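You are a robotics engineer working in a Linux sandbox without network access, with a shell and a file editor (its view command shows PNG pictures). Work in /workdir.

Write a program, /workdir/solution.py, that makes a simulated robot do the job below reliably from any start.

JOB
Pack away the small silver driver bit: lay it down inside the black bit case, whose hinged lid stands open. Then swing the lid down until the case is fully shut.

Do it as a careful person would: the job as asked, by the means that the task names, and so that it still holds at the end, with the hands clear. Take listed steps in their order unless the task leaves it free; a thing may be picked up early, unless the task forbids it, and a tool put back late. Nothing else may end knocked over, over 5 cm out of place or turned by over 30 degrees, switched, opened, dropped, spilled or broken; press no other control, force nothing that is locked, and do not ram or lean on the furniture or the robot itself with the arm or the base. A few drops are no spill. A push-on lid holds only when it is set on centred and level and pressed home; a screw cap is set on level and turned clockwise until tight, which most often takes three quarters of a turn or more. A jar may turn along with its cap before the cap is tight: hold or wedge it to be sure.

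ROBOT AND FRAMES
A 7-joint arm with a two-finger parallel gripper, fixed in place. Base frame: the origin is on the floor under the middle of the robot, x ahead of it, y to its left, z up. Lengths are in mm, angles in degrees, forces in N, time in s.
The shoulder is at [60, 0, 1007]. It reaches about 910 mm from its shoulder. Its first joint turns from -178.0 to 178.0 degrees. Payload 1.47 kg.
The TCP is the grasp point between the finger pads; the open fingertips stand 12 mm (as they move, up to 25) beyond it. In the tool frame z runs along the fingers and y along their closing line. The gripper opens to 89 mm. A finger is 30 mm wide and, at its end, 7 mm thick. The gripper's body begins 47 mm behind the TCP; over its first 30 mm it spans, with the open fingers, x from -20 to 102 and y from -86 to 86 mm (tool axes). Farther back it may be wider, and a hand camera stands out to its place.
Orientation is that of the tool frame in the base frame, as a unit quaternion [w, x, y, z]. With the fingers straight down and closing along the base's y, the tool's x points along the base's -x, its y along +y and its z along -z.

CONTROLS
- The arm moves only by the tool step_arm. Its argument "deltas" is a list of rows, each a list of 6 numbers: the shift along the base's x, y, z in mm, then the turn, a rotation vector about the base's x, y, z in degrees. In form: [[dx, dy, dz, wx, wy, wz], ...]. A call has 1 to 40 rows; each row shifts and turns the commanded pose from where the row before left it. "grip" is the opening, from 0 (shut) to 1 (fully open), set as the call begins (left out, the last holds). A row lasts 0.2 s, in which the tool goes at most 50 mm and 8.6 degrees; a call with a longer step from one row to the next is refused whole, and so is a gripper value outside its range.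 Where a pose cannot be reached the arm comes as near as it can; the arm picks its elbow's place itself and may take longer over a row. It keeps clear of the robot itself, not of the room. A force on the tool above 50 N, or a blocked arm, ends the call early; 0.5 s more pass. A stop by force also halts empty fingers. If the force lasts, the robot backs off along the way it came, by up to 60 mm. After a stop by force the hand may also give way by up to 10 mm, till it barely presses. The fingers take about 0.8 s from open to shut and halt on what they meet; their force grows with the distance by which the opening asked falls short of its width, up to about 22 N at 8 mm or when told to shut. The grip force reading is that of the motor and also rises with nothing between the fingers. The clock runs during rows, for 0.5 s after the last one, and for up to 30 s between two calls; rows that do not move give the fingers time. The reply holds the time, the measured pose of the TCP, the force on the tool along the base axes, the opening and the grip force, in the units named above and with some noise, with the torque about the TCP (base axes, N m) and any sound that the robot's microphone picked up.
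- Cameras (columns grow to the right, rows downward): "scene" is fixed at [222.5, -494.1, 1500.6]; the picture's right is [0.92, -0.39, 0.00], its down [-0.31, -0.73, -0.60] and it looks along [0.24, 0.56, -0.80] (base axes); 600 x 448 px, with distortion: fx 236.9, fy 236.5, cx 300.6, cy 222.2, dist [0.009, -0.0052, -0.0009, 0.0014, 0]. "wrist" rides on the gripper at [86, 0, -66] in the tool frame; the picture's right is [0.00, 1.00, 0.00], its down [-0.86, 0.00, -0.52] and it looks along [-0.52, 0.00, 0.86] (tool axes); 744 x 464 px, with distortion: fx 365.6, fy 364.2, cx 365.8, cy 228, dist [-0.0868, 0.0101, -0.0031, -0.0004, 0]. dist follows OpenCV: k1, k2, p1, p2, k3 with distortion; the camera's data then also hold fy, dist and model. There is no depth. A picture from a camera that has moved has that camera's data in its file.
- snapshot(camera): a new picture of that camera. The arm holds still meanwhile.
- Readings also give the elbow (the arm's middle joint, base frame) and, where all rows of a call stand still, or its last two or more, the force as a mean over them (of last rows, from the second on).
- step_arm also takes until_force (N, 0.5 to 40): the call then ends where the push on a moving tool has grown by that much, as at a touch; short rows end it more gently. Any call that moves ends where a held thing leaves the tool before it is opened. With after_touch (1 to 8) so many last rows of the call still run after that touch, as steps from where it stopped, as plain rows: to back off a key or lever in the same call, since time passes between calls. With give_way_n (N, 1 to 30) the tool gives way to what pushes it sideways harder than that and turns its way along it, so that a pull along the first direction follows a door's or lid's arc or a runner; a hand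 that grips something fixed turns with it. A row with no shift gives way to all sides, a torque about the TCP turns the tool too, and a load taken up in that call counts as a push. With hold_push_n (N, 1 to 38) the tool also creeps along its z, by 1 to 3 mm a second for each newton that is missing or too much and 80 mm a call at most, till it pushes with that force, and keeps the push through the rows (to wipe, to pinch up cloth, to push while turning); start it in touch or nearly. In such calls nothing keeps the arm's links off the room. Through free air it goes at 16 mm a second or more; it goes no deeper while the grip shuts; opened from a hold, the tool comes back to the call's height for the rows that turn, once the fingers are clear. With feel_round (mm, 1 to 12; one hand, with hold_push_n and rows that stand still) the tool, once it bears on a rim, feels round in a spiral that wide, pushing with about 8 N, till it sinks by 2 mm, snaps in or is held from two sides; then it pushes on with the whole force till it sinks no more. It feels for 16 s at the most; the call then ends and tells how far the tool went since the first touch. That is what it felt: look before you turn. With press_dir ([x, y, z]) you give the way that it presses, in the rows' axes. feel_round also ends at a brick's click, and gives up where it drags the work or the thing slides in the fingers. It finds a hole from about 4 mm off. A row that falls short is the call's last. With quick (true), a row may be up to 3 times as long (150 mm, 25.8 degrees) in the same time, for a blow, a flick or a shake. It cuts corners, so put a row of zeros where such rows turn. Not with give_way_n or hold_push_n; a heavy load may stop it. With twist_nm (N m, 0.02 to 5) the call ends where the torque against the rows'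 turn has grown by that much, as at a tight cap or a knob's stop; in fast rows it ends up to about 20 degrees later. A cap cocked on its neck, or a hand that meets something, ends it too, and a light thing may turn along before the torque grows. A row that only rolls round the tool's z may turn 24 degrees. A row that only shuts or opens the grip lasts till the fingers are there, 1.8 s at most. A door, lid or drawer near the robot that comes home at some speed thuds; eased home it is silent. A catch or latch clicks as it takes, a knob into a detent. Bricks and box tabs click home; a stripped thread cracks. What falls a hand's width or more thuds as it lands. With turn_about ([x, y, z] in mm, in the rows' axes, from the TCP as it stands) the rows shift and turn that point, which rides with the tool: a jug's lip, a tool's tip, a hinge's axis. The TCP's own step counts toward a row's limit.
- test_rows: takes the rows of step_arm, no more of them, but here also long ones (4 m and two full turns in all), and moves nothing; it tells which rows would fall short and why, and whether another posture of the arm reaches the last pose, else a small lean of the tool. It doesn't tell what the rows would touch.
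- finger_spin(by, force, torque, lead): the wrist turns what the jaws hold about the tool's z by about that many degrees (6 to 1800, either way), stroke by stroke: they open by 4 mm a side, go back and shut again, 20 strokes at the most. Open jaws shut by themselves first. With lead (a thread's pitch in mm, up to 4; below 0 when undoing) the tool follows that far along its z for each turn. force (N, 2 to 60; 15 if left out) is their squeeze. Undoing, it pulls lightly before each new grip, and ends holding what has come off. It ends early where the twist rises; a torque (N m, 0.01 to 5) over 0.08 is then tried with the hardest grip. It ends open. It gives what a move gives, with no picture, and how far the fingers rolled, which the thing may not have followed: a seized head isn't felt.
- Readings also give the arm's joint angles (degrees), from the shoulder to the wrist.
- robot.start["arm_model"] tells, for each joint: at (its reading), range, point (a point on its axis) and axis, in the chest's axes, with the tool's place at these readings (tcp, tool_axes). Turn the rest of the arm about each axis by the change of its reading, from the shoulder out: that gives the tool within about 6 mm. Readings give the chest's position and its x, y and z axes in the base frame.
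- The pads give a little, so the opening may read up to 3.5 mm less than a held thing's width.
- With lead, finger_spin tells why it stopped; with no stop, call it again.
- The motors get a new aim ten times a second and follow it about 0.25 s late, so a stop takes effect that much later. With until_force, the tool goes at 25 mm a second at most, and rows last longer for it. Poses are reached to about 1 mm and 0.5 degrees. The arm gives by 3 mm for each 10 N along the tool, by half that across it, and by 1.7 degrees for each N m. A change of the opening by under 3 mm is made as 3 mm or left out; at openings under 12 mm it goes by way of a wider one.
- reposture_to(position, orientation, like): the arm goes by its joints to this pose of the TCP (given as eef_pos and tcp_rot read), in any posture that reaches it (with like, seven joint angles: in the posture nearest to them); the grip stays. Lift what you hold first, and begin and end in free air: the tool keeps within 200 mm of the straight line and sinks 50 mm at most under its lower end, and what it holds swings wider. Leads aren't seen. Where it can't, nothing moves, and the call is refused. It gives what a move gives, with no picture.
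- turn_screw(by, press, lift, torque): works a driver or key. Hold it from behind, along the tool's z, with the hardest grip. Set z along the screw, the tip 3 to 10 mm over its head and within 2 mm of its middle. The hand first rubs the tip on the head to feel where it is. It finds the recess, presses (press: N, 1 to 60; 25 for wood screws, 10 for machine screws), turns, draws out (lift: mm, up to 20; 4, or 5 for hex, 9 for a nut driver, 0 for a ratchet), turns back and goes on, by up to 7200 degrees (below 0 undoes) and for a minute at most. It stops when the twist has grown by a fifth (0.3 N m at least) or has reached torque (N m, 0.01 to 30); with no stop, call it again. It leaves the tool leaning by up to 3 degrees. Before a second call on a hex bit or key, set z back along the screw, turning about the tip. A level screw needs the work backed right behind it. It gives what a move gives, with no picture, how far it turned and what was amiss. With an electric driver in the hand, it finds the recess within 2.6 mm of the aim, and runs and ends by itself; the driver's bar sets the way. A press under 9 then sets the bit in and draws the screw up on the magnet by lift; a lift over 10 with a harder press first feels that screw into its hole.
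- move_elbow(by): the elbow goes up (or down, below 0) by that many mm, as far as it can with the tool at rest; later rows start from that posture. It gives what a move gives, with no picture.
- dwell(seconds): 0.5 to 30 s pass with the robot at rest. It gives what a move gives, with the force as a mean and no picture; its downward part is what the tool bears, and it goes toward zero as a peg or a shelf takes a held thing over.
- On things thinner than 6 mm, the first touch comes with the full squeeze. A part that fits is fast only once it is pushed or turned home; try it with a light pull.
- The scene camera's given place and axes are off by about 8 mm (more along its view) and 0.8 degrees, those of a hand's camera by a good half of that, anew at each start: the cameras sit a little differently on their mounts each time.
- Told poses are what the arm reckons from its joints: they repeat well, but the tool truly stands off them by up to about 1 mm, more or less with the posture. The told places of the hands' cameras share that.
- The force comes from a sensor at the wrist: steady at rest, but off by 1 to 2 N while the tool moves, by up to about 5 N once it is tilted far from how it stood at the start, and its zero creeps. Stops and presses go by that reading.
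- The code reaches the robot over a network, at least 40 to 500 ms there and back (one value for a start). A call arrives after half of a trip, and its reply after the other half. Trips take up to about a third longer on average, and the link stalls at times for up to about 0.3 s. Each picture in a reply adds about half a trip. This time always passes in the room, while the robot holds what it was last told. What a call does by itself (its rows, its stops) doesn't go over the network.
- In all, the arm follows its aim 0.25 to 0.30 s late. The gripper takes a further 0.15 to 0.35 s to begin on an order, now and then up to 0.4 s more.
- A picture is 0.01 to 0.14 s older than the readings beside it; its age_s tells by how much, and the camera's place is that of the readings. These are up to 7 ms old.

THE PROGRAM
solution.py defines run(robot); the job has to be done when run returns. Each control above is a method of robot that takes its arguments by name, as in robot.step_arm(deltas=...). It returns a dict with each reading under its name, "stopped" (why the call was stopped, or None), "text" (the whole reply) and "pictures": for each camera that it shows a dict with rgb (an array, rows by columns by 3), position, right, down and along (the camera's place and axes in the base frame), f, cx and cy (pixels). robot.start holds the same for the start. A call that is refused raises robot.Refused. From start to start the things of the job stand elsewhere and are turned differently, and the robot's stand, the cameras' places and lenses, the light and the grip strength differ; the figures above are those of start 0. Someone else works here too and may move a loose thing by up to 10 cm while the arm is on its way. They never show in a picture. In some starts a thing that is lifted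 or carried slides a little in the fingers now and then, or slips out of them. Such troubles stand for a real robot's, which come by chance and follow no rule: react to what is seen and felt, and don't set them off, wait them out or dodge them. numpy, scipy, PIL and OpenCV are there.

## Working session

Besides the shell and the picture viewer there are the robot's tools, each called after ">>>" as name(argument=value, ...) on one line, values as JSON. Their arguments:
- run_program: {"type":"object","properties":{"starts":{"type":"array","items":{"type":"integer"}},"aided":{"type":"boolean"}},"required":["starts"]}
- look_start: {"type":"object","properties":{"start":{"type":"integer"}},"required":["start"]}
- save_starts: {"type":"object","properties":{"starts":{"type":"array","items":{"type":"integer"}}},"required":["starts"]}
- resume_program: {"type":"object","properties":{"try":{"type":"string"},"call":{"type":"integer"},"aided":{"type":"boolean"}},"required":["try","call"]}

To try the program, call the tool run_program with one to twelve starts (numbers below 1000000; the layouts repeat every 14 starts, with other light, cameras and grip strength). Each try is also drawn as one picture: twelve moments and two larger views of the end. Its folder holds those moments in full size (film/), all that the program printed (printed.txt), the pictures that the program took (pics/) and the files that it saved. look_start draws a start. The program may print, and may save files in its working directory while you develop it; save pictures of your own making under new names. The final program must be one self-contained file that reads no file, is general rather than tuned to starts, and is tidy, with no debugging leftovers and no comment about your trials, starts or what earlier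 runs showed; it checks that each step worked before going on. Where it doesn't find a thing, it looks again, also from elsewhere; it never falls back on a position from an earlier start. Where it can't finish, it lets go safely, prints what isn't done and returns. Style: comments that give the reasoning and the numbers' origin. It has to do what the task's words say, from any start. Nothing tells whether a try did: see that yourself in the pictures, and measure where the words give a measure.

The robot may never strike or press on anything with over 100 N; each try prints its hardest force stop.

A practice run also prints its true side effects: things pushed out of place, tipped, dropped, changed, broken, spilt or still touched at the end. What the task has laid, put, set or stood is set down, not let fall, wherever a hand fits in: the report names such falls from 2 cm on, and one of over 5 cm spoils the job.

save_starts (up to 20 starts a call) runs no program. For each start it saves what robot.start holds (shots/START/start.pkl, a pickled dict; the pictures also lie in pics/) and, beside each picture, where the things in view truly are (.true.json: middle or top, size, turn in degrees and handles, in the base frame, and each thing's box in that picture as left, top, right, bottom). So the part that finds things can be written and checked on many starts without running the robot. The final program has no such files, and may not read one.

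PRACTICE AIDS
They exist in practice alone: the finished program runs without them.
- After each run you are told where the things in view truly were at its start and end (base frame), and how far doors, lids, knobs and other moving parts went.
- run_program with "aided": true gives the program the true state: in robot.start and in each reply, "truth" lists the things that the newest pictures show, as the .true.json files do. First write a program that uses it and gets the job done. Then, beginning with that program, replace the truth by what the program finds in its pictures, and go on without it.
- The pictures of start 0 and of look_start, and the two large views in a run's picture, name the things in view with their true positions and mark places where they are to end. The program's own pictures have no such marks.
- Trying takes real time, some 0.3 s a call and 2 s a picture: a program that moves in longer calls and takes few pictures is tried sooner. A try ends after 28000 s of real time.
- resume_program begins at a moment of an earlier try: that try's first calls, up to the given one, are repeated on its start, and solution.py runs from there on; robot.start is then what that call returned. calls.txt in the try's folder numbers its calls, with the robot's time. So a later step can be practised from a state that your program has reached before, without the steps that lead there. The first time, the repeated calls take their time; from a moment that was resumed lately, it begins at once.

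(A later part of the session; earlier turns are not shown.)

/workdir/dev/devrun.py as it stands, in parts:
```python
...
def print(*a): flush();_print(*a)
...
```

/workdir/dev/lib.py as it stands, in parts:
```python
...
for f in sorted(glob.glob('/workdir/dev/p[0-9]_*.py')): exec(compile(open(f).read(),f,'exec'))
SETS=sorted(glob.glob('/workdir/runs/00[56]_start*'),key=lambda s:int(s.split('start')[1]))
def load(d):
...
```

>>> run_program(starts=[214,215,216,217,218,219,220])

```text
start 214: the program ran to its end; ended at 190 s after 60 calls; force stops 0; side effects: none; picture: runs/027_start214/film.png
truly, at the start (base frame, mm): driver bit middle [481.0, -526.0, 918.0], turned 34.0 degrees; bit case top [521.0, -337.0, 919.0], turned -135.0 degrees; bit case lid middle [561.0, -378.0, 1016.0], turned to 90.1 degrees (shut 0.0, open 105.0); bit case middle [521.0, -337.0, 940.0], turned -135.0 degrees; pack five release button middle [402.0, -527.0, 982.0], slid to -0.0 (shut 0.0, open 4.0); battery pack middle [361.0, -561.0, 990.0], turned -140.0 degrees; pack four release button middle [392.0, -522.0, 948.0], slid to -0.0 (shut 0.0, open 4.0); battery pack middle [357.0, -562.0, 940.0], turned -131.0 degrees; battery charger middle [563.0, -554.0, 944.0], turned -135.0 degrees; spray bottle middle [211.0, -652.0, 1062.0], turned -135.0 degrees
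truly, at the end (base frame, mm): bit case lid middle [521.0, -337.0, 972.0], turned to -0.0 degrees (shut 0.0, open 105.0); pack five release button middle [402.0, -527.0, 982.0], slid to -0.0 (shut 0.0, open 4.0); battery pack middle [361.0, -561.0, 990.0], turned -140.0 degrees; bit case middle [522.0, -337.0, 940.0], turned -135.0 degrees; pack four release button middle [392.0, -522.0, 948.0], slid to -0.0 (shut 0.0, open 4.0); battery pack middle [357.0, -562.0, 940.0], turned -131.0 degrees; battery charger middle [563.0, -554.0, 944.0], turned -135.0 degrees
truly, parts that move: bit case lid turns from 0 (shut) to 105 (open) degrees: 90.1 at the start, -0 to 90.1 on the way, -0 at the end; pack five release button slides from 0 (shut) to 4 (open) mm: -0 at the start, -0 to -0 on the way, -0 at the end; pack four release button slides from 0 (shut) to 4 (open) mm: -0 at the start, -0 to -0 on the way, -0 at the end; spray trigger turns from 0 (shut) to 20 (open) degrees: -0 at the start, -0 to -0 on the way, -0 at the end; router switch slides from 0 (shut) to 12 (open) mm: 0 at the start, 0 to 0 on the way, 0 at the end; pack one release button slides from 0 (shut) to 4 (open) mm: -0 at the start, -0 to -0 on the way, -0 at the end
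The bit lies in the case and the lid is shut.

start 215: the program ran to its end; ended at 151 s after 60 calls; force stops 0; side effects: none; picture: runs/027_start215/film.png
truly, at the start (base frame, mm): driver bit middle [468.0, -451.0, 918.0], turned 156.0 degrees; bit case top [523.0, -293.0, 919.0], turned -69.0 degrees; bit case lid middle [575.0, -273.0, 1016.0], turned to 90.1 degrees (shut 0.0, open 105.0)
truly, at the end (base frame, mm): bit case lid middle [523.0, -294.0, 972.0], turned to -0.0 degrees (shut 0.0, open 105.0); pack five release button middle [366.0, -492.0, 982.0], slid to -0.0 (shut 0.0, open 4.0); bit case middle [523.0, -294.0, 940.0], turned -69.0 degrees; spray trigger middle [203.0, -589.0, 1155.0], turned to -0.0 degrees (shut 0.0, open 20.0); battery pack middle [326.0, -526.0, 990.0], turned -140.0 degrees; pack four release button middle [357.0, -487.0, 948.0], slid to -0.0 (shut 0.0, open 4.0); battery pack middle [322.0, -527.0, 940.0], turned -131.0 degrees; battery charger middle [527.0, -519.0, 944.0], turned -135.0 degrees
truly, parts that move: bit case lid turns from 0 (shut) to 105 (open) degrees: 90.1 at the start, -0 to 90.1 on the way, -0 at the end; pack five release button slides from 0 (shut) to 4 (open) mm: -0 at the start, -0 to -0 on the way, -0 at the end; pack four release button slides from 0 (shut) to 4 (open) mm: -0 at the start, -0 to -0 on the way, -0 at the end; spray trigger turns from 0 (shut) to 20 (open) degrees: -0 at the start, -0 to -0 on the way, -0 at the end; pack one release button slides from 0 (shut) to 4 (open) mm: -0 at the start, -0 to -0 on the way, -0 at the end; router bit turns from 0 (shut) to 360 (open) degrees: 0 at the start, 0 to 0 on the way, 0 at the end; router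 switch slides from 0 (shut) to 12 (open) mm: 0 at the start, 0 to 0 on the way, 0 at the end; fixings box latch turns from 0 (shut) to 100 (open) degrees: 0 at the start, 0 to 0 on the way, 0 at the end
The bit lies in the case and the lid is shut.

start 216: the program ran to its end; ended at 176 s after 60 calls; force stops 0; side effects: none; picture: runs/027_start216/film.png
truly, at the start (base frame, mm): driver bit middle [403.0, -397.0, 918.0], turned 44.0 degrees; bit case top [563.0, -314.0, 919.0], turned -121.0 degrees; bit case lid middle [611.0, -343.0, 1016.0], turned to 90.0 degrees (shut 0.0, open 105.0)
truly, at the end (base frame, mm): bit case lid middle [562.0, -314.0, 972.0], turned to -0.0 degrees (shut 0.0, open 105.0); pack five release button middle [437.0, -492.0, 982.0], slid to -0.0 (shut 0.0, open 4.0); battery pack middle [396.0, -526.0, 990.0], turned -140.0 degrees; pack four release button middle [427.0, -487.0, 948.0], slid to -0.0 (shut 0.0, open 4.0); bit case middle [563.0, -314.0, 940.0], turned -121.0 degrees; battery pack middle [392.0, -527.0, 940.0], turned -131.0 degrees; battery charger middle [598.0, -519.0, 944.0], turned -135.0 degrees; spray bottle middle [246.0, -617.0, 1062.0], turned -135.0 degrees
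truly, parts that move: bit case lid turns from 0 (shut) to 105 (open) degrees: 90 at the start, -0 to 90 on the way, -0 at the end; pack five release button slides from 0 (shut) to 4 (open) mm: -0 at the start, -0 to -0 on the way, -0 at the end; pack four release button slides from 0 (shut) to 4 (open) mm: -0 at the start, -0 to -0 on the way, -0 at the end; spray trigger turns from 0 (shut) to 20 (open) degrees: -0 at the start, -0 to -0 on the way, -0 at the end; router bit turns from 0 (shut) to 360 (open) degrees: 0 at the start, 0 to 0 on the way, 0 at the end; router switch slides from 0 (shut) to 12 (open) mm: 0 at the start, 0 to 0 on the way, 0 at the end; pack one release button slides from 0 (shut) to 4 (open) mm: -0 at the start, -0 to -0 on the way, -0 at the end
The bit lies in the case and the lid is shut.

start 217: the program ran to its end; ended at 172 s after 61 calls; force stops 0; side effects: none; picture: runs/027_start217/film.png
truly, at the start (base frame, mm): driver bit middle [433.0, -377.0, 918.0], turned -133.0 degrees; bit case top [603.0, -384.0, 919.0], turned 131.0 degrees; bit case lid middle [561.0, -421.0, 1016.0], turned to 90.1 degrees (shut 0.0, open 105.0); spray trigger middle [203.0, -589.0, 1155.0], turned to -0.0 degrees (shut 0.0, open 20.0); spray bottle middle [175.0, -617.0, 1062.0], turned -135.0 degrees; battery pack middle [326.0, -526.0, 990.0], turned -140.0 degrees; pack five release button middle [366.0, -492.0, 982.0], slid to -0.0 (shut 0.0, open 4.0); pack four release button middle [356.0, -487.0, 948.0], slid to -0.0 (shut 0.0, open 4.0); battery pack middle [322.0, -527.0, 940.0], turned -131.0 degrees
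truly, at the end (base frame, mm): bit case lid middle [604.0, -384.0, 972.0], turned to -0.0 degrees (shut 0.0, open 105.0); pack five release button middle [366.0, -492.0, 982.0], slid to -0.0 (shut 0.0, open 4.0); spray trigger middle [203.0, -589.0, 1155.0], turned to -0.0 degrees (shut 0.0, open 20.0); battery pack middle [326.0, -526.0, 990.0], turned -140.0 degrees; pack four release button middle [356.0, -487.0, 948.0], slid to -0.0 (shut 0.0, open 4.0); battery pack middle [322.0, -527.0, 940.0], turned -131.0 degrees; battery charger middle [527.0, -519.0, 944.0], turned -135.0 degrees; bit case middle [603.0, -384.0, 940.0], turned 131.0 degrees; spray bottle middle [175.0, -617.0, 1062.0], turned -135.0 degrees
truly, parts that move: bit case lid turns from 0 (shut) to 105 (open) degrees: 90.1 at the start, -0 to 90.1 on the way, -0 at the end; spray trigger turns from 0 (shut) to 20 (open) degrees: -0 at the start, -0 to -0 on the way, -0 at the end; pack five release button slides from 0 (shut) to 4 (open) mm: -0 at the start, -0 to -0 on the way, -0 at the end; pack four release button slides from 0 (shut) to 4 (open) mm: -0 at the start, -0 to -0 on the way, -0 at the end; router switch slides from 0 (shut) to 12 (open) mm: 0 at the start, 0 to 0 on the way, 0 at the end; router bit turns from 0 (shut) to 360 (open) degrees: 0 at the start, 0 to 0 on the way, 0 at the end; pack one release button slides from 0 (shut) to 4 (open) mm: -0 at the start, -0 to -0 on the way, -0 at the end
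The bit lies in the case and the lid is shut.

start 218: the program ran to its end; ended at 165 s after 61 calls; force stops 0; side effects: none; picture: runs/027_start218/film.png
truly, at the start (base frame, mm): driver bit middle [621.0, -190.0, 918.0], turned -165.0 degrees; bit case top [671.0, 40.0, 919.0], turned 91.0 degrees; bit case lid middle [614.0, 38.0, 1016.0], turned to 90.1 degrees (shut 0.0, open 105.0)
truly, at the end (base frame, mm): bit case lid middle [672.0, 40.0, 972.0], turned to -0.0 degrees (shut 0.0, open 105.0); pack five release button middle [707.0, -139.0, 982.0], slid to -0.0 (shut 0.0, open 4.0); battery pack middle [702.0, -192.0, 990.0], turned -95.0 degrees; pack four release button middle [696.0, -142.0, 948.0], slid to -0.0 (shut 0.0, open 4.0); bit case middle [671.0, 40.0, 940.0], turned 91.0 degrees; battery pack middle [700.0, -195.0, 940.0], turned -86.0 degrees; spray bottle middle [660.0, -362.0, 1062.0], turned -90.0 degrees
truly, parts that move: bit case lid turns from 0 (shut) to 105 (open) degrees: 90.1 at the start, -0 to 90.1 on the way, -0 at the end; pack five release button slides from 0 (shut) to 4 (open) mm: -0 at the start, -0 to -0 on the way, -0 at the end; pack four release button slides from 0 (shut) to 4 (open) mm: -0 at the start, -0 to -0 on the way, -0 at the end; spray trigger turns from 0 (shut) to 20 (open) degrees: -0 at the start, -0 to -0 on the way, -0 at the end; router bit turns from 0 (shut) to 360 (open) degrees: 0 at the start, 0 to 0 on the way, 0 at the end; router switch slides from 0 (shut) to 12 (open) mm: 0 at the start, 0 to 0 on the way, 0 at the end; pack one release button slides from 0 (shut) to 4 (open) mm: -0 at the start, -0 to -0 on the way, -0 at the end
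The bit lies in the case and the lid is shut.

start 219: the program ran to its end; ended at 190 s after 75 calls; force stops 0; side effects: none; picture: runs/027_start219/film.png
truly, at the start (base frame, mm): driver bit middle [407.0, -512.0, 918.0], turned -78.0 degrees; bit case top [492.0, -385.0, 919.0], turned -121.0 degrees; bit case lid middle [540.0, -414.0, 1016.0], turned to 90.0 degrees (shut 0.0, open 105.0); spray trigger middle [203.0, -660.0, 1155.0], turned to -0.0 degrees (shut 0.0, open 20.0); pack five release button middle [366.0, -562.0, 982.0], slid to -0.0 (shut 0.0, open 4.0); battery pack middle [326.0, -596.0, 990.0], turned -140.0 degrees; pack four release button middle [357.0, -558.0, 948.0], slid to -0.0 (shut 0.0, open 4.0); battery pack middle [322.0, -598.0, 940.0], turned -131.0 degrees; spray bottle middle [176.0, -687.0, 1062.0], turned -135.0 degrees; bit case middle [492.0, -385.0, 940.0], turned -121.0 degrees
truly, at the end (base frame, mm): bit case lid middle [491.0, -385.0, 972.0], turned to -0.0 degrees (shut 0.0, open 105.0); spray trigger middle [203.0, -660.0, 1155.0], turned to -0.0 degrees (shut 0.0, open 20.0); pack five release button middle [366.0, -562.0, 982.0], slid to -0.0 (shut 0.0, open 4.0); battery pack middle [326.0, -596.0, 990.0], turned -140.0 degrees; bit case middle [492.0, -385.0, 940.0], turned -121.0 degrees; pack four release button middle [357.0, -558.0, 948.0], slid to -0.0 (shut 0.0, open 4.0); battery pack middle [322.0, -598.0, 940.0], turned -131.0 degrees; battery charger middle [527.0, -590.0, 944.0], turned -135.0 degrees
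truly, parts that move: bit case lid turns from 0 (shut) to 105 (open) degrees: 90 at the start, -0 to 90.1 on the way, -0 at the end; spray trigger turns from 0 (shut) to 20 (open) degrees: -0 at the start, -0 to -0 on the way, -0 at the end; pack five release button slides from 0 (shut) to 4 (open) mm: -0 at the start, -0 to -0 on the way, -0 at the end; pack four release button slides from 0 (shut) to 4 (open) mm: -0 at the start, -0 to -0 on the way, -0 at the end; router switch slides from 0 (shut) to 12 (open) mm: 0 at the start, 0 to 0 on the way, 0 at the end; pack one release button slides from 0 (shut) to 4 (open) mm: -0 at the start, -0 to -0 on the way, -0 at the end
Setback: the bit doesn't show in the case.
The bit lies in the case and the lid is shut.

start 220: the program ran to its end; ended at 185 s after 60 calls; force stops 0; side effects: none; picture: runs/027_start220/film.png
truly, at the start (base frame, mm): driver bit middle [453.0, -427.0, 918.0], turned 105.0 degrees; bit case top [584.0, -370.0, 919.0], turned 134.0 degrees; bit case lid middle [543.0, -410.0, 1016.0], turned to 90.1 degrees (shut 0.0, open 105.0)
truly, at the end (base frame, mm): bit case lid middle [585.0, -370.0, 972.0], turned to -0.0 degrees (shut 0.0, open 105.0); pack five release button middle [402.0, -527.0, 982.0], slid to -0.0 (shut 0.0, open 4.0); spray trigger middle [238.0, -625.0, 1155.0], turned to -0.0 degrees (shut 0.0, open 20.0); battery pack middle [361.0, -561.0, 990.0], turned -140.0 degrees; pack four release button middle [392.0, -522.0, 948.0], slid to -0.0 (shut 0.0, open 4.0); bit case middle [584.0, -370.0, 940.0], turned 134.0 degrees; battery pack middle [357.0, -562.0, 940.0], turned -131.0 degrees; battery charger middle [563.0, -554.0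, 944.0], turned -135.0 degrees
truly, parts that move: bit case lid turns from 0 (shut) to 105 (open) degrees: 90.1 at the start, -0 to 90.1 on the way, -0 at the end; pack five release button slides from 0 (shut) to 4 (open) mm: -0 at the start, -0 to -0 on the way, -0 at the end; pack four release button slides from 0 (shut) to 4 (open) mm: -0 at the start, -0 to -0 on the way, -0 at the end; spray trigger turns from 0 (shut) to 20 (open) degrees: -0 at the start, -0 to -0 on the way, -0 at the end; router switch slides from 0 (shut) to 12 (open) mm: 0 at the start, 0 to 0 on the way, 0 at the end; pack one release button slides from 0 (shut) to 4 (open) mm: -0 at the start, -0 to -0 on the way, -0 at the end
The bit lies in the case and the lid is shut.
```

```bash
cd /workdir; cat > dev/ends.py <<'E'
import glob,cv2,numpy as np,sys,json
def sheet(ims,cols,path):
    h,w=ims[0].shape[:2];rows=-(-len(ims)//cols);W=np.zeros((rows*h,cols*w,3),np.uint8)
    for k,i in enumerate(ims): W[k//cols*h:k//cols*h+h,k%cols*w:k%cols*w+w]=i
    cv2.imwrite(path,W)
ims=[]
for pat in sys.argv[1:]:
  for d in sorted(glob.glob('/workdir/runs/'+pat)):
    fs=sorted(glob.glob(d+'/pics/*_wrist.png'))
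    for f in (fs[-5],fs[-1]):
        im=cv2.imread(f);im=((im/255.)**.7*255).astype(np.uint8)
        im=cv2.resize(im[0:400,130:610],(288,240));cv2.putText(im,d.split('start')[1],(4,18),0,.6,(0,255,255),2);ims.append(im)
sheet(ims,6,'/tmp/s.png')
E
python dev/ends.py '026_*' '027_*'
```

```text
(no output)
```

View /tmp/s.png

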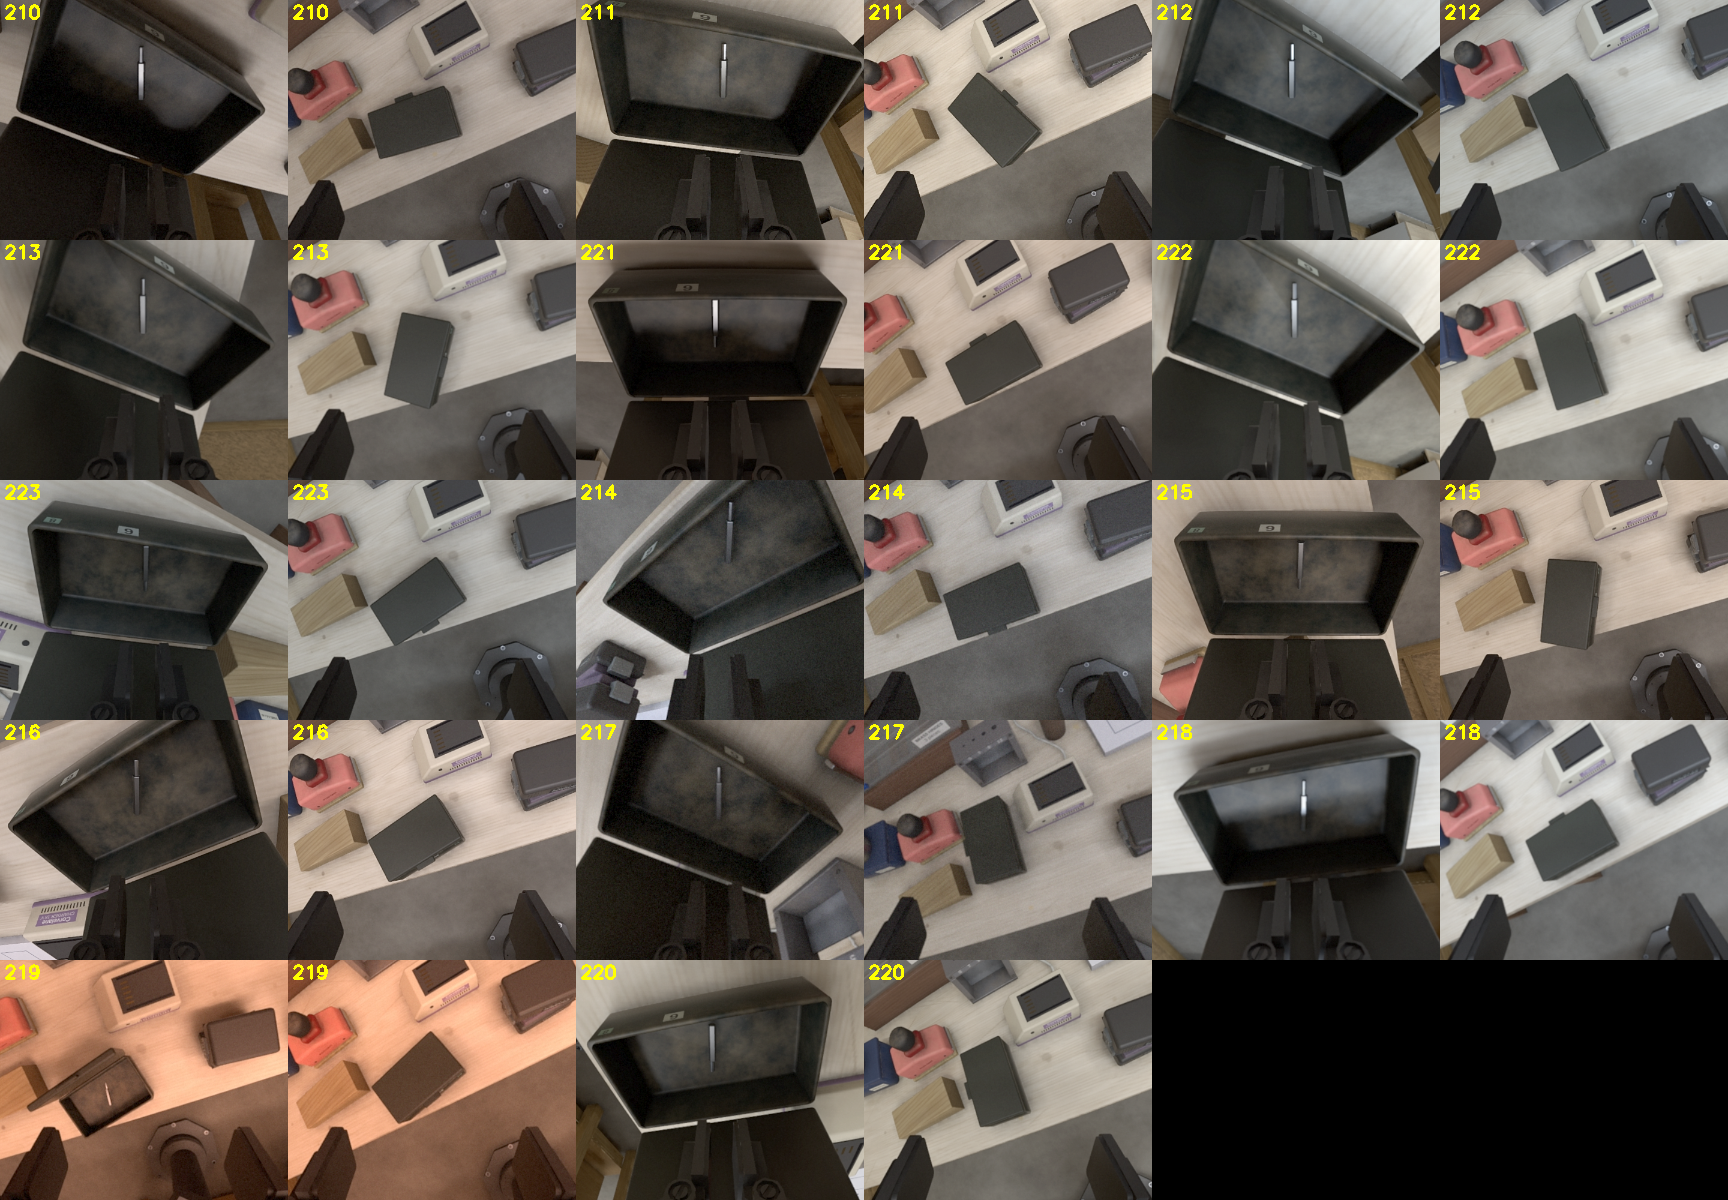

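```bash
cd /workdir; md5sum solution.py runs/027_start219/solution.py; cat runs/027_start219/printed.txt; cat > /tmp/a.py <<'E'
import glob,cv2,numpy as np
fs=sorted(glob.glob('/workdir/runs/027_start219/pics/*_wrist.png'))
print(len(fs),[f[-13:-10] for f in fs])
ims=[((cv2.imread(f)/255.)**.7*255).astype(np.uint8) for f in fs[-12:-10]]
cv2.imwrite('/tmp/s.png',np.hstack(ims))
E
python /tmp/a.py
```

```text
8948822819261f895f3494414ce06fad  solution.py
8948822819261f895f3494414ce06fad  runs/027_start219/solution.py
Setback: the bit doesn't show in the case.
The bit lies in the case and the lid is shut.
29 ['000', '005', '007', '010', '012', '015', '018', '020', '022', '025', '027', '029', '032', '038', '041', '048', '051', '057', '060', '065', '067', '070', '072', '074', '076', '078', '084', '092', '094']
```

View /tmp/s.png

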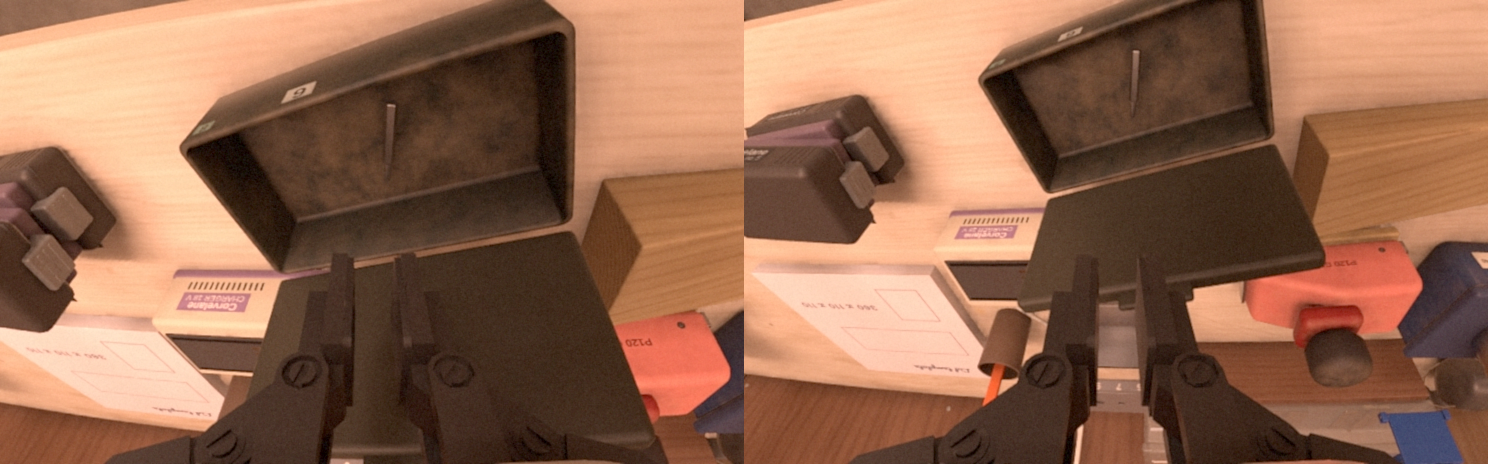

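>>> run_program(starts=[5003,17771,40426,88817,123460,250007,377778,490013,612349,734570,856793,979016])

```text
start 5003: the program ran to its end; ended at 184 s after 60 calls; force stops 0; side effects: none; picture: runs/028_start5003/film.png
truly, at the start (base frame, mm): driver bit middle [468.0, -451.0, 918.0], turned 156.0 degrees; bit case top [523.0, -293.0, 919.0], turned -69.0 degrees; bit case lid middle [575.0, -273.0, 1016.0], turned to 90.1 degrees (shut 0.0, open 105.0); spray trigger middle [203.0, -589.0, 1155.0], turned to -0.0 degrees (shut 0.0, open 20.0); spray bottle middle [175.0, -617.0, 1062.0], turned -135.0 degrees; battery pack middle [326.0, -526.0, 990.0], turned -140.0 degrees
truly, at the end (base frame, mm): bit case lid middle [522.0, -294.0, 972.0], turned to -0.0 degrees (shut 0.0, open 105.0); pack five release button middle [366.0, -492.0, 982.0], slid to -0.0 (shut 0.0, open 4.0); spray trigger middle [203.0, -589.0, 1155.0], turned to -0.0 degrees (shut 0.0, open 20.0); bit case middle [523.0, -294.0, 940.0], turned -69.0 degrees; battery pack middle [326.0, -526.0, 990.0], turned -140.0 degrees; pack four release button middle [357.0, -487.0, 948.0], slid to -0.0 (shut 0.0, open 4.0); battery pack middle [322.0, -527.0, 940.0], turned -131.0 degrees; battery charger middle [527.0, -519.0, 944.0], turned -135.0 degrees
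truly, parts that move: bit case lid turns from 0 (shut) to 105 (open) degrees: 90.1 at the start, -0 to 90.1 on the way, -0 at the end; spray trigger turns from 0 (shut) to 20 (open) degrees: -0 at the start, -0 to -0 on the way, -0 at the end; pack five release button slides from 0 (shut) to 4 (open) mm: -0 at the start, -0 to -0 on the way, -0 at the end; pack four release button slides from 0 (shut) to 4 (open) mm: -0 at the start, -0 to -0 on the way, -0 at the end; router bit turns from 0 (shut) to 360 (open) degrees: 0 at the start, 0 to 0 on the way, 0 at the end; router switch slides from 0 (shut) to 12 (open) mm: 0 at the start, 0 to 0 on the way, 0 at the end; pack one release button slides from 0 (shut) to 4 (open) mm: -0 at the start, -0 to -0 on the way, -0 at the end; fixings box latch turns from 0 (shut) to 100 (open) degrees: 0 at the start, 0 to 0 on the way, 0 at the end
The bit lies in the case and the lid is shut.

start 17771: the program ran to its end; ended at 144 s after 60 calls; force stops 0; side effects: none; picture: runs/028_start17771/film.png
truly, at the start (base frame, mm): driver bit middle [468.0, -451.0, 918.0], turned 156.0 degrees; bit case top [523.0, -293.0, 919.0], turned -69.0 degrees; bit case lid middle [575.0, -273.0, 1016.0], turned to 90.1 degrees (shut 0.0, open 105.0)
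truly, at the end (base frame, mm): bit case top [523.0, -293.0, 919.0], turned -69.0 degrees; bit case lid middle [522.0, -294.0, 972.0], turned to -0.0 degrees (shut 0.0, open 105.0); pack five release button middle [366.0, -492.0, 982.0], slid to -0.0 (shut 0.0, open 4.0); spray trigger middle [203.0, -589.0, 1155.0], turned to -0.0 degrees (shut 0.0, open 20.0); bit case middle [523.0, -293.0, 940.0], turned -69.0 degrees; battery pack middle [326.0, -526.0, 990.0], turned -140.0 degrees; pack four release button middle [357.0, -487.0, 948.0], slid to -0.0 (shut 0.0, open 4.0); battery pack middle [322.0, -527.0, 940.0], turned -131.0 degrees; battery charger middle [527.0, -519.0, 944.0], turned -135.0 degrees
truly, parts that move: bit case lid turns from 0 (shut) to 105 (open) degrees: 90.1 at the start, -0 to 90.1 on the way, -0 at the end; pack five release button slides from 0 (shut) to 4 (open) mm: -0 at the start, -0 to -0 on the way, -0 at the end; pack four release button slides from 0 (shut) to 4 (open) mm: -0 at the start, -0 to -0 on the way, -0 at the end; spray trigger turns from 0 (shut) to 20 (open) degrees: -0 at the start, -0 to -0 on the way, -0 at the end; fixings box latch turns from 0 (shut) to 100 (open) degrees: 0 at the start, 0 to 0 on the way, 0 at the end
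The bit lies in the case and the lid is shut.

start 40426: the simulator could not run this start; take another

start 88817: the simulator could not run this start; take another

start 123460: the program ran to its end; ended at 197 s after 61 calls; force stops 0; side effects: none; picture: runs/028_start123460/film.png
truly, at the start (base frame, mm): driver bit middle [621.0, -190.0, 918.0], turned -165.0 degrees; bit case top [671.0, 40.0, 919.0], turned 91.0 degrees; bit case lid middle [614.0, 38.0, 1016.0], turned to 90.1 degrees (shut 0.0, open 105.0)
truly, at the end (base frame, mm): bit case lid middle [672.0, 40.0, 972.0], turned to -0.0 degrees (shut 0.0, open 105.0); spray trigger middle [660.0, -323.0, 1155.0], turned to -0.0 degrees (shut 0.0, open 20.0); pack five release button middle [707.0, -139.0, 982.0], slid to -0.0 (shut 0.0, open 4.0); battery pack middle [702.0, -192.0, 990.0], turned -95.0 degrees; pack four release button middle [696.0, -142.0, 948.0], slid to -0.0 (shut 0.0, open 4.0); bit case middle [671.0, 40.0, 940.0], turned 91.0 degrees; battery pack middle [700.0, -195.0, 940.0], turned -86.0 degrees; spray bottle middle [660.0, -362.0, 1062.0], turned -90.0 degrees
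truly, parts that move: bit case lid turns from 0 (shut) to 105 (open) degrees: 90.1 at the start, -0 to 90.1 on the way, -0 at the end; pack five release button slides from 0 (shut) to 4 (open) mm: -0 at the start, -0 to -0 on the way, -0 at the end; pack four release button slides from 0 (shut) to 4 (open) mm: -0 at the start, -0 to -0 on the way, -0 at the end; spray trigger turns from 0 (shut) to 20 (open) degrees: -0 at the start, -0 to -0 on the way, -0 at the end; pack one release button slides from 0 (shut) to 4 (open) mm: -0 at the start, -0 to -0 on the way, -0 at the end
The bit lies in the case and the lid is shut.

start 250007: the simulator could not run this start; take another

start 377778: the program ran to its end; ended at 176 s after 61 calls; force stops 0; side effects: none; picture: runs/028_start377778/film.png
truly, at the start (base frame, mm): driver bit middle [330.0, -483.0, 918.0], turned 98.0 degrees; bit case top [530.0, -361.0, 919.0], turned -40.0 degrees; bit case lid middle [567.0, -317.0, 1016.0], turned to 90.1 degrees (shut 0.0, open 105.0); bit case middle [530.0, -361.0, 940.0], turned -40.0 degrees
truly, at the end (base frame, mm): bit case lid middle [530.0, -361.0, 972.0], turned to -0.0 degrees (shut 0.0, open 105.0); pack five release button middle [366.0, -562.0, 982.0], slid to -0.0 (shut 0.0, open 4.0); bit case middle [530.0, -361.0, 940.0], turned -40.0 degrees; battery pack middle [326.0, -596.0, 990.0], turned -140.0 degrees; pack four release button middle [357.0, -558.0, 948.0], slid to -0.0 (shut 0.0, open 4.0); battery pack middle [322.0, -598.0, 940.0], turned -131.0 degrees; battery charger middle [527.0, -590.0, 944.0], turned -135.0 degrees
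truly, parts that move: bit case lid turns from 0 (shut) to 105 (open) degrees: 90.1 at the start, -0 to 90.1 on the way, -0 at the end; pack five release button slides from 0 (shut) to 4 (open) mm: -0 at the start, -0 to -0 on the way, -0 at the end; pack four release button slides from 0 (shut) to 4 (open) mm: -0 at the start, -0 to -0 on the way, -0 at the end; spray trigger turns from 0 (shut) to 20 (open) degrees: -0 at the start, -0 to -0 on the way, -0 at the end; router switch slides from 0 (shut) to 12 (open) mm: 0 at the start, 0 to 0 on the way, 0 at the end; pack one release button slides from 0 (shut) to 4 (open) mm: -0 at the start, -0 to -0 on the way, -0 at the end; fixings box latch turns from 0 (shut) to 100 (open) degrees: 0 at the start, 0 to 0 on the way, 0 at the end
The bit lies in the case and the lid is shut.

start 490013: the program ran to its end; ended at 187 s after 60 calls; force stops 0; side effects: none; picture: runs/028_start490013/film.png
truly, at the start (base frame, mm): driver bit middle [337.0, -402.0, 918.0], turned -17.0 degrees; bit case top [492.0, -314.0, 919.0], turned -121.0 degrees; bit case lid middle [540.0, -343.0, 1016.0], turned to 90.0 degrees (shut 0.0, open 105.0); bit case middle [492.0, -314.0, 940.0], turned -121.0 degrees; timber wedge middle [705.0, -200.0, 944.0], turned -131.0 degrees
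truly, at the end (base frame, mm): bit case lid middle [492.0, -314.0, 972.0], turned to -0.0 degrees (shut 0.0, open 105.0); pack five release button middle [366.0, -492.0, 982.0], slid to -0.0 (shut 0.0, open 4.0); battery pack middle [326.0, -526.0, 990.0], turned -140.0 degrees; bit case middle [492.0, -314.0, 940.0], turned -121.0 degrees; pack four release button middle [357.0, -487.0, 948.0], slid to -0.0 (shut 0.0, open 4.0); battery pack middle [322.0, -527.0, 940.0], turned -131.0 degrees; battery charger middle [527.0, -519.0, 944.0], turned -135.0 degrees; spray bottle middle [175.0, -617.0, 1062.0], turned -135.0 degrees
truly, parts that move: bit case lid turns from 0 (shut) to 105 (open) degrees: 90 at the start, -0 to 90 on the way, -0 at the end; pack five release button slides from 0 (shut) to 4 (open) mm: -0 at the start, -0 to -0 on the way, -0 at the end; pack four release button slides from 0 (shut) to 4 (open) mm: -0 at the start, -0 to -0 on the way, -0 at the end; spray trigger turns from 0 (shut) to 20 (open) degrees: -0 at the start, -0 to -0 on the way, -0 at the end
The bit lies in the case and the lid is shut.

start 612349: the program ran to its end; ended at 181 s after 61 calls; force stops 0; side effects: none; picture: runs/028_start612349/film.png
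truly, at the start (base frame, mm): driver bit middle [361.0, -375.0, 918.0], turned 103.0 degrees; bit case top [513.0, -309.0, 919.0], turned -77.0 degrees; bit case lid middle [568.0, -296.0, 1016.0], turned to 90.1 degrees (shut 0.0, open 105.0)
truly, at the end (base frame, mm): bit case lid middle [512.0, -309.0, 972.0], turned to -0.0 degrees (shut 0.0, open 105.0); pack five release button middle [366.0, -492.0, 982.0], slid to -0.0 (shut 0.0, open 4.0); battery pack middle [326.0, -526.0, 990.0], turned -140.0 degrees; bit case middle [513.0, -309.0, 940.0], turned -77.0 degrees; pack four release button middle [357.0, -487.0, 948.0], slid to -0.0 (shut 0.0, open 4.0); battery pack middle [322.0, -527.0, 940.0], turned -131.0 degrees; battery charger middle [527.0, -519.0, 944.0], turned -135.0 degrees
truly, parts that move: bit case lid turns from 0 (shut) to 105 (open) degrees: 90.1 at the start, -0 to 90.1 on the way, -0 at the end; pack five release button slides from 0 (shut) to 4 (open) mm: -0 at the start, -0 to -0 on the way, -0 at the end; pack four release button slides from 0 (shut) to 4 (open) mm: -0 at the start, -0 to -0 on the way, -0 at the end; spray trigger turns from 0 (shut) to 20 (open) degrees: -0 at the start, -0 to -0 on the way, -0 at the end; pack one release button slides from 0 (shut) to 4 (open) mm: -0 at the start, -0 to -0 on the way, -0 at the end; router bit turns from 0 (shut) to 360 (open) degrees: 0 at the start, 0 to 0 on the way, 0 at the end; router switch slides from 0 (shut) to 12 (open) mm: 0 at the start, 0 to 0 on the way, 0 at the end; fixings box latch turns from 0 (shut) to 100 (open) degrees: 0 at the start, 0 to 0 on the way, 0 at the end
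The bit lies in the case and the lid is shut.

start 734570: the program did not end by itself; ended at 47 s after 26 calls; force stops 0; side effects: none; picture: runs/028_start734570/film.png
truly, at the start (base frame, mm): driver bit middle [481.0, -526.0, 918.0], turned 34.0 degrees; bit case top [521.0, -337.0, 919.0], turned -135.0 degrees; bit case lid middle [561.0, -378.0, 1016.0], turned to 90.1 degrees (shut 0.0, open 105.0); spray trigger middle [238.0, -625.0, 1155.0], turned to -0.0 degrees (shut 0.0, open 20.0); spray bottle middle [211.0, -652.0, 1062.0], turned -135.0 degrees
truly, at the end (base frame, mm): driver bit middle [481.0, -526.0, 918.0], turned 34.0 degrees; bit case top [521.0, -337.0, 919.0], turned -135.0 degrees; bit case lid middle [561.0, -378.0, 1016.0], turned to 90.1 degrees (shut 0.0, open 105.0); pack five release button middle [402.0, -527.0, 982.0], slid to -0.0 (shut 0.0, open 4.0); bit case middle [521.0, -337.0, 940.0], turned -135.0 degrees; battery pack middle [361.0, -561.0, 990.0], turned -140.0 degrees; pack four release button middle [392.0, -522.0, 948.0], slid to -0.0 (shut 0.0, open 4.0); spray trigger middle [238.0, -625.0, 1155.0], turned to -0.0 degrees (shut 0.0, open 20.0); battery charger middle [563.0, -554.0, 944.0], turned -135.0 degrees; battery pack middle [357.0, -562.0, 940.0], turned -131.0 degrees; drill guide middle [721.0, -601.0, 974.0], turned -135.0 degrees; timber wedge middle [741.0, -235.0, 944.0], turned -131.0 degrees; hand sander middle [804.0, -370.0, 984.0], turned -130.0 degrees; flat carpenter pencil middle [626.0, -718.0, 1007.0], turned -135.0 degrees
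truly, parts that move: bit case lid turns from 0 (shut) to 105 (open) degrees: 90.1 at the start, 90.1 to 90.1 on the way, 90.1 at the end; spray trigger turns from 0 (shut) to 20 (open) degrees: -0 at the start, -0 to -0 on the way, -0 at the end; pack five release button slides from 0 (shut) to 4 (open) mm: -0 at the start, -0 to -0 on the way, -0 at the end; pack four release button slides from 0 (shut) to 4 (open) mm: -0 at the start, -0 to -0 on the way, -0 at the end; pack one release button slides from 0 (shut) to 4 (open) mm: -0 at the start, -0 to -0 on the way, -0 at the end; router switch slides from 0 (shut) to 12 (open) mm: 0 at the start, 0 to 0 on the way, 0 at the end

start 856793: the program ran to its end; ended at 203 s after 61 calls; force stops 0; side effects: none; picture: runs/028_start856793/film.png
truly, at the start (base frame, mm): driver bit middle [433.0, -377.0, 918.0], turned -133.0 degrees; bit case top [603.0, -384.0, 919.0], turned 131.0 degrees; bit case lid middle [561.0, -421.0, 1016.0], turned to 90.1 degrees (shut 0.0, open 105.0)
truly, at the end (base frame, mm): bit case lid middle [604.0, -384.0, 972.0], turned to -0.0 degrees (shut 0.0, open 105.0); pack five release button middle [366.0, -492.0, 982.0], slid to -0.0 (shut 0.0, open 4.0); spray trigger middle [203.0, -589.0, 1155.0], turned to -0.0 degrees (shut 0.0, open 20.0); battery pack middle [326.0, -526.0, 990.0], turned -140.0 degrees; pack four release button middle [356.0, -487.0, 948.0], slid to -0.0 (shut 0.0, open 4.0); battery pack middle [322.0, -527.0, 940.0], turned -131.0 degrees; bit case middle [603.0, -384.0, 940.0], turned 131.0 degrees; battery charger middle [527.0, -519.0, 944.0], turned -135.0 degrees; spray bottle middle [175.0, -617.0, 1062.0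], turned -135.0 degrees
truly, parts that move: bit case lid turns from 0 (shut) to 105 (open) degrees: 90.1 at the start, -0 to 90.1 on the way, -0 at the end; pack five release button slides from 0 (shut) to 4 (open) mm: -0 at the start, -0 to -0 on the way, -0 at the end; pack four release button slides from 0 (shut) to 4 (open) mm: -0 at the start, -0 to -0 on the way, -0 at the end; spray trigger turns from 0 (shut) to 20 (open) degrees: -0 at the start, -0 to -0 on the way, -0 at the end
The bit lies in the case and the lid is shut.

start 979016: the program ran to its end; ended at 189 s after 60 calls; force stops 0; side effects: none; picture: runs/028_start979016/film.png
truly, at the start (base frame, mm): driver bit middle [453.0, -427.0, 918.0], turned 105.0 degrees; bit case lid middle [543.0, -410.0, 1016.0], turned to 90.1 degrees (shut 0.0, open 105.0); battery pack middle [361.0, -561.0, 990.0], turned -140.0 degrees; pack five release button middle [402.0, -527.0, 982.0], slid to -0.0 (shut 0.0, open 4.0); spray bottle middle [211.0, -652.0, 1062.0], turned -135.0 degrees; pack four release button middle [392.0, -522.0, 948.0], slid to -0.0 (shut 0.0, open 4.0); battery pack middle [357.0, -562.0, 940.0], turned -131.0 degrees
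truly, at the end (base frame, mm): bit case lid middle [585.0, -370.0, 972.0], turned to -0.0 degrees (shut 0.0, open 105.0); pack five release button middle [402.0, -527.0, 982.0], slid to -0.0 (shut 0.0, open 4.0); spray trigger middle [238.0, -625.0, 1155.0], turned to -0.0 degrees (shut 0.0, open 20.0); battery pack middle [361.0, -561.0, 990.0], turned -140.0 degrees; pack four release button middle [392.0, -522.0, 948.0], slid to -0.0 (shut 0.0, open 4.0); bit case middle [584.0, -370.0, 940.0], turned 134.0 degrees; battery pack middle [357.0, -562.0, 940.0], turned -131.0 degrees; battery charger middle [563.0, -554.0, 944.0], turned -135.0 degrees
truly, parts that move: bit case lid turns from 0 (shut) to 105 (open) degrees: 90.1 at the start, -0 to 90.1 on the way, -0 at the end; pack five release button slides from 0 (shut) to 4 (open) mm: -0 at the start, -0 to -0 on the way, -0 at the end; pack four release button slides from 0 (shut) to 4 (open) mm: -0 at the start, -0 to -0 on the way, -0 at the end; spray trigger turns from 0 (shut) to 20 (open) degrees: -0 at the start, -0 to -0 on the way, -0 at the end; router switch slides from 0 (shut) to 12 (open) mm: 0 at the start, 0 to 0 on the way, 0 at the end; pack one release button slides from 0 (shut) to 4 (open) mm: -0 at the start, -0 to -0 on the way, -0 at the end
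The bit lies in the case and the lid is shut.
```

```bash
cd /workdir; ls -la runs | grep 028; ls -la runs/028_start734570 runs/028_start734570/pics | head -60; echo ---; cat runs/028_start734570/printed.txt; echo ---; tail -6 runs/028_start734570/calls.txt; free -m; nproc; cat /sys/fs/cgroup/memory.max /sys/fs/cgroup/memory.peak /sys/fs/cgroup/memory.events 2>/dev/null; ps aux --sort=-rss | head -6 | cut -c1-200; df -h /workdir /tmp
```

```text
drwxr-xr-x   4 agent agent 4096 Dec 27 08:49 028_start123460
drwxr-xr-x   4 agent agent 4096 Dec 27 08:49 028_start17771
drwxr-xr-x   4 agent agent 4096 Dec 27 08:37 028_start250007
drwxr-xr-x   4 agent agent 4096 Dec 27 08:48 028_start377778
drwxr-xr-x   4 agent agent 4096 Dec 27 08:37 028_start40426
drwxr-xr-x   4 agent agent 4096 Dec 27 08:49 028_start490013
drwxr-xr-x   4 agent agent 4096 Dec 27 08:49 028_start5003
drwxr-xr-x   4 agent agent 4096 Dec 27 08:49 028_start612349
drwxr-xr-x   4 agent agent 4096 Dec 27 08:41 028_start734570
drwxr-xr-x   4 agent agent 4096 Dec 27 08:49 028_start856793
drwxr-xr-x   4 agent agent 4096 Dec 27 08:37 028_start88817
drwxr-xr-x   4 agent agent 4096 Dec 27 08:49 028_start979016
runs/028_start734570:
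total 1324
drwxr-xr-x   4 agent agent    4096 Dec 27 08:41 .
drwxr-xr-x 111 agent agent    4096 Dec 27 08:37 ..
-rw-r--r--   1 agent agent     531 Jan  1  1970 calls.txt
drwxr-xr-x   2 agent agent    4096 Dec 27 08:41 film
-rw-r--r--   1 agent agent 1256532 Jan  1  1970 film.png
drwxr-xr-x   2 agent agent    4096 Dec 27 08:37 pics
-rw-r--r--   1 agent agent       0 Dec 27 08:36 printed.txt
-rw-r--r--   1 agent agent   74459 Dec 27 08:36 solution.py

runs/028_start734570/pics:
total 6768
drwxr-xr-x 2 agent agent   4096 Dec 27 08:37 .
drwxr-xr-x 4 agent agent   4096 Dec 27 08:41 ..
-rw-r--r-- 1 agent agent    275 Jan  1  1970 000_scene.json
-rw-r--r-- 1 agent agent 373528 Jan  1  1970 000_scene.png
-rw-r--r-- 1 agent agent    271 Jan  1  1970 000_wrist.json
-rw-r--r-- 1 agent agent 504485 Jan  1  1970 000_wrist.png
-rw-r--r-- 1 agent agent    281 Jan  1  1970 005_wrist.json
-rw-r--r-- 1 agent agent 506910 Jan  1  1970 005_wrist.png
-rw-r--r-- 1 agent agent    278 Jan  1  1970 007_wrist.json
-rw-r--r-- 1 agent agent 472050 Jan  1  1970 007_wrist.png
-rw-r--r-- 1 agent agent    278 Jan  1  1970 010_wrist.json
-rw-r--r-- 1 agent agent 486321 Jan  1  1970 010_wrist.png
-rw-r--r-- 1 agent agent    280 Jan  1  1970 012_wrist.json
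-rw-r--r-- 1 agent agent 515874 Jan  1  1970 012_wrist.png
-rw-r--r-- 1 agent agent    275 Jan  1  1970 015_wrist.json
-rw-r--r-- 1 agent agent 488093 Jan  1  1970 015_wrist.png
-rw-r--r-- 1 agent agent    278 Jan  1  1970 018_wrist.json
-rw-r--r-- 1 agent agent 519794 Jan  1  1970 018_wrist.png
-rw-r--r-- 1 agent agent    281 Jan  1  1970 020_wrist.json
-rw-r--r-- 1 agent agent 512383 Jan  1  1970 020_wrist.png
-rw-r--r-- 1 agent agent    282 Jan  1  1970 023_wrist.json
-rw-r--r-- 1 agent agent 477853 Jan  1  1970 023_wrist.png
-rw-r--r-- 1 agent agent    281 Jan  1  1970 025_wrist.json
-rw-r--r-- 1 agent agent 500679 Jan  1  1970 025_wrist.png
-rw-r--r-- 1 agent agent    279 Jan  1  1970 027_wrist.json
-rw-r--r-- 1 agent agent 505772 Jan  1  1970 027_wrist.png
-rw-r--r-- 1 agent agent    278 Jan  1  1970 030_wrist.json
-rw-r--r-- 1 agent agent 482759 Jan  1  1970 030_wrist.png
-rw-r--r-- 1 agent agent    279 Jan  1  1970 032_wrist.json
-rw-r--r-- 1 agent agent 491407 Jan  1  1970 032_wrist.png
---
---
21 41.1 s reposture_to
22 41.4 s snapshot
23 44.0 s reposture_to
24 44.3 s snapshot
25 46.0 s reposture_to
26 46.4 s snapshot
               total        used        free      shared  buff/cache   available
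Mem:            3984         351        3618          13         234        3633
Swap:              0           0           0
2
USER       PID %CPU %MEM    VSZ   RSS TTY      STAT START   TIME COMMAND
root         1  0.3  0.3  65544 13504 ?        S<Ll 04:30   1:00 /process_api --firecracker-init --addr 0.0.0.0:2024 --max-ws-buffer-size 32768 --block-local-connections --log-vsock-port 5002 --contro
agent    16464  0.0  0.1   7112  4196 ?        R    08:50   0:00 ps aux --sort=-rss
agent    16465  0.0  0.0   7696  3228 ?        S    08:50   0:00 head -6
agent    16466  0.0  0.0   7696  3224 ?        S    08:50   0:00 cut -c1-200
Filesystem      Size  Used Avail Use% Mounted on
/dev/vda        252G  4.3G   77G   6% /
/dev/vda        252G  4.3G   77G   6% /
```

View /workdir/runs/028_start734570/film.png

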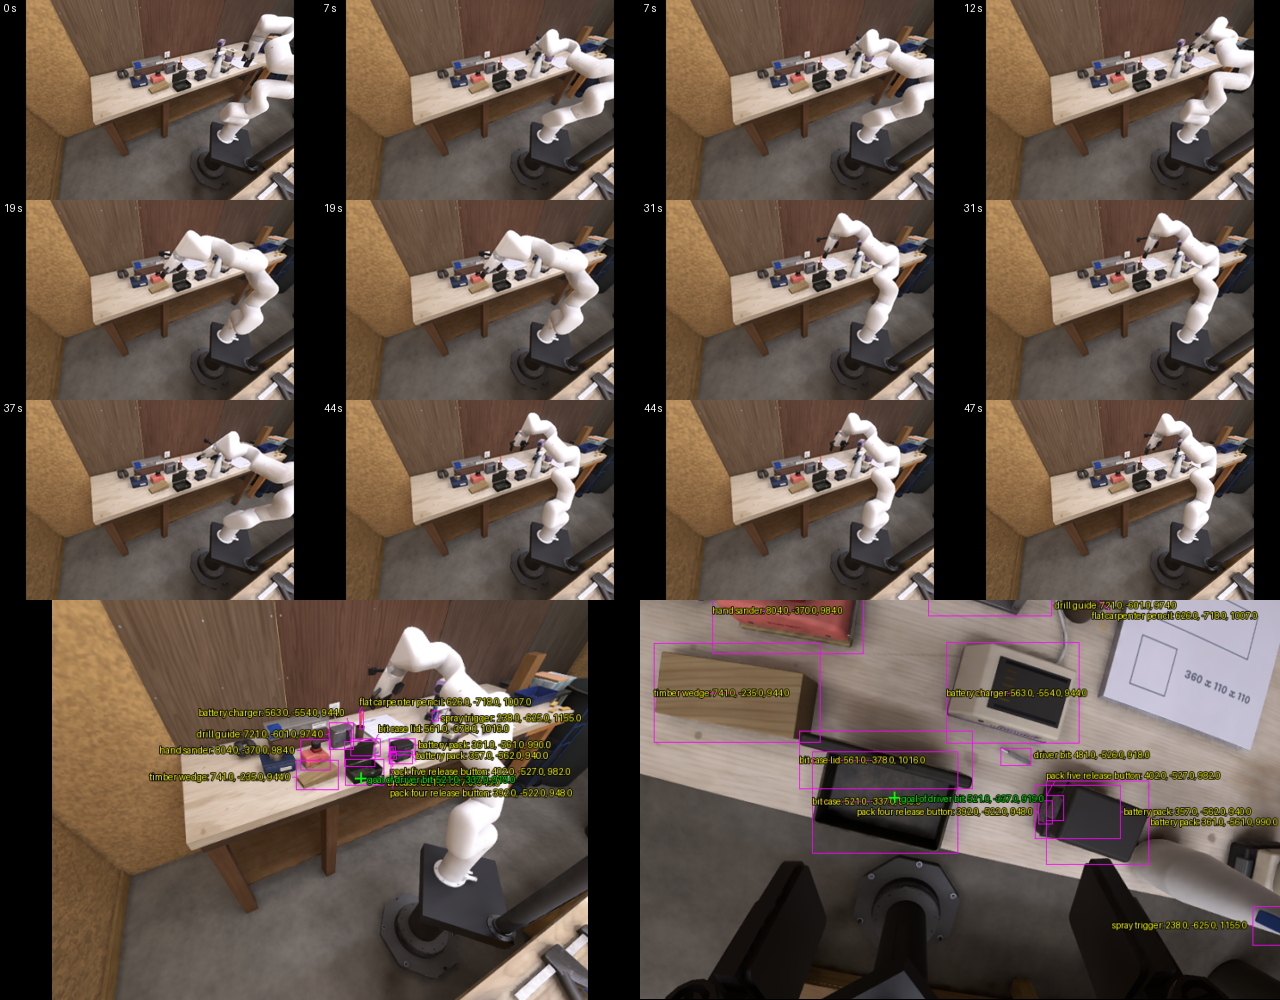

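>>> save_starts(starts=[734570])

```text
shots/734570: start.pkl, pics/000_scene.true.json, pics/000_wrist.true.json
```

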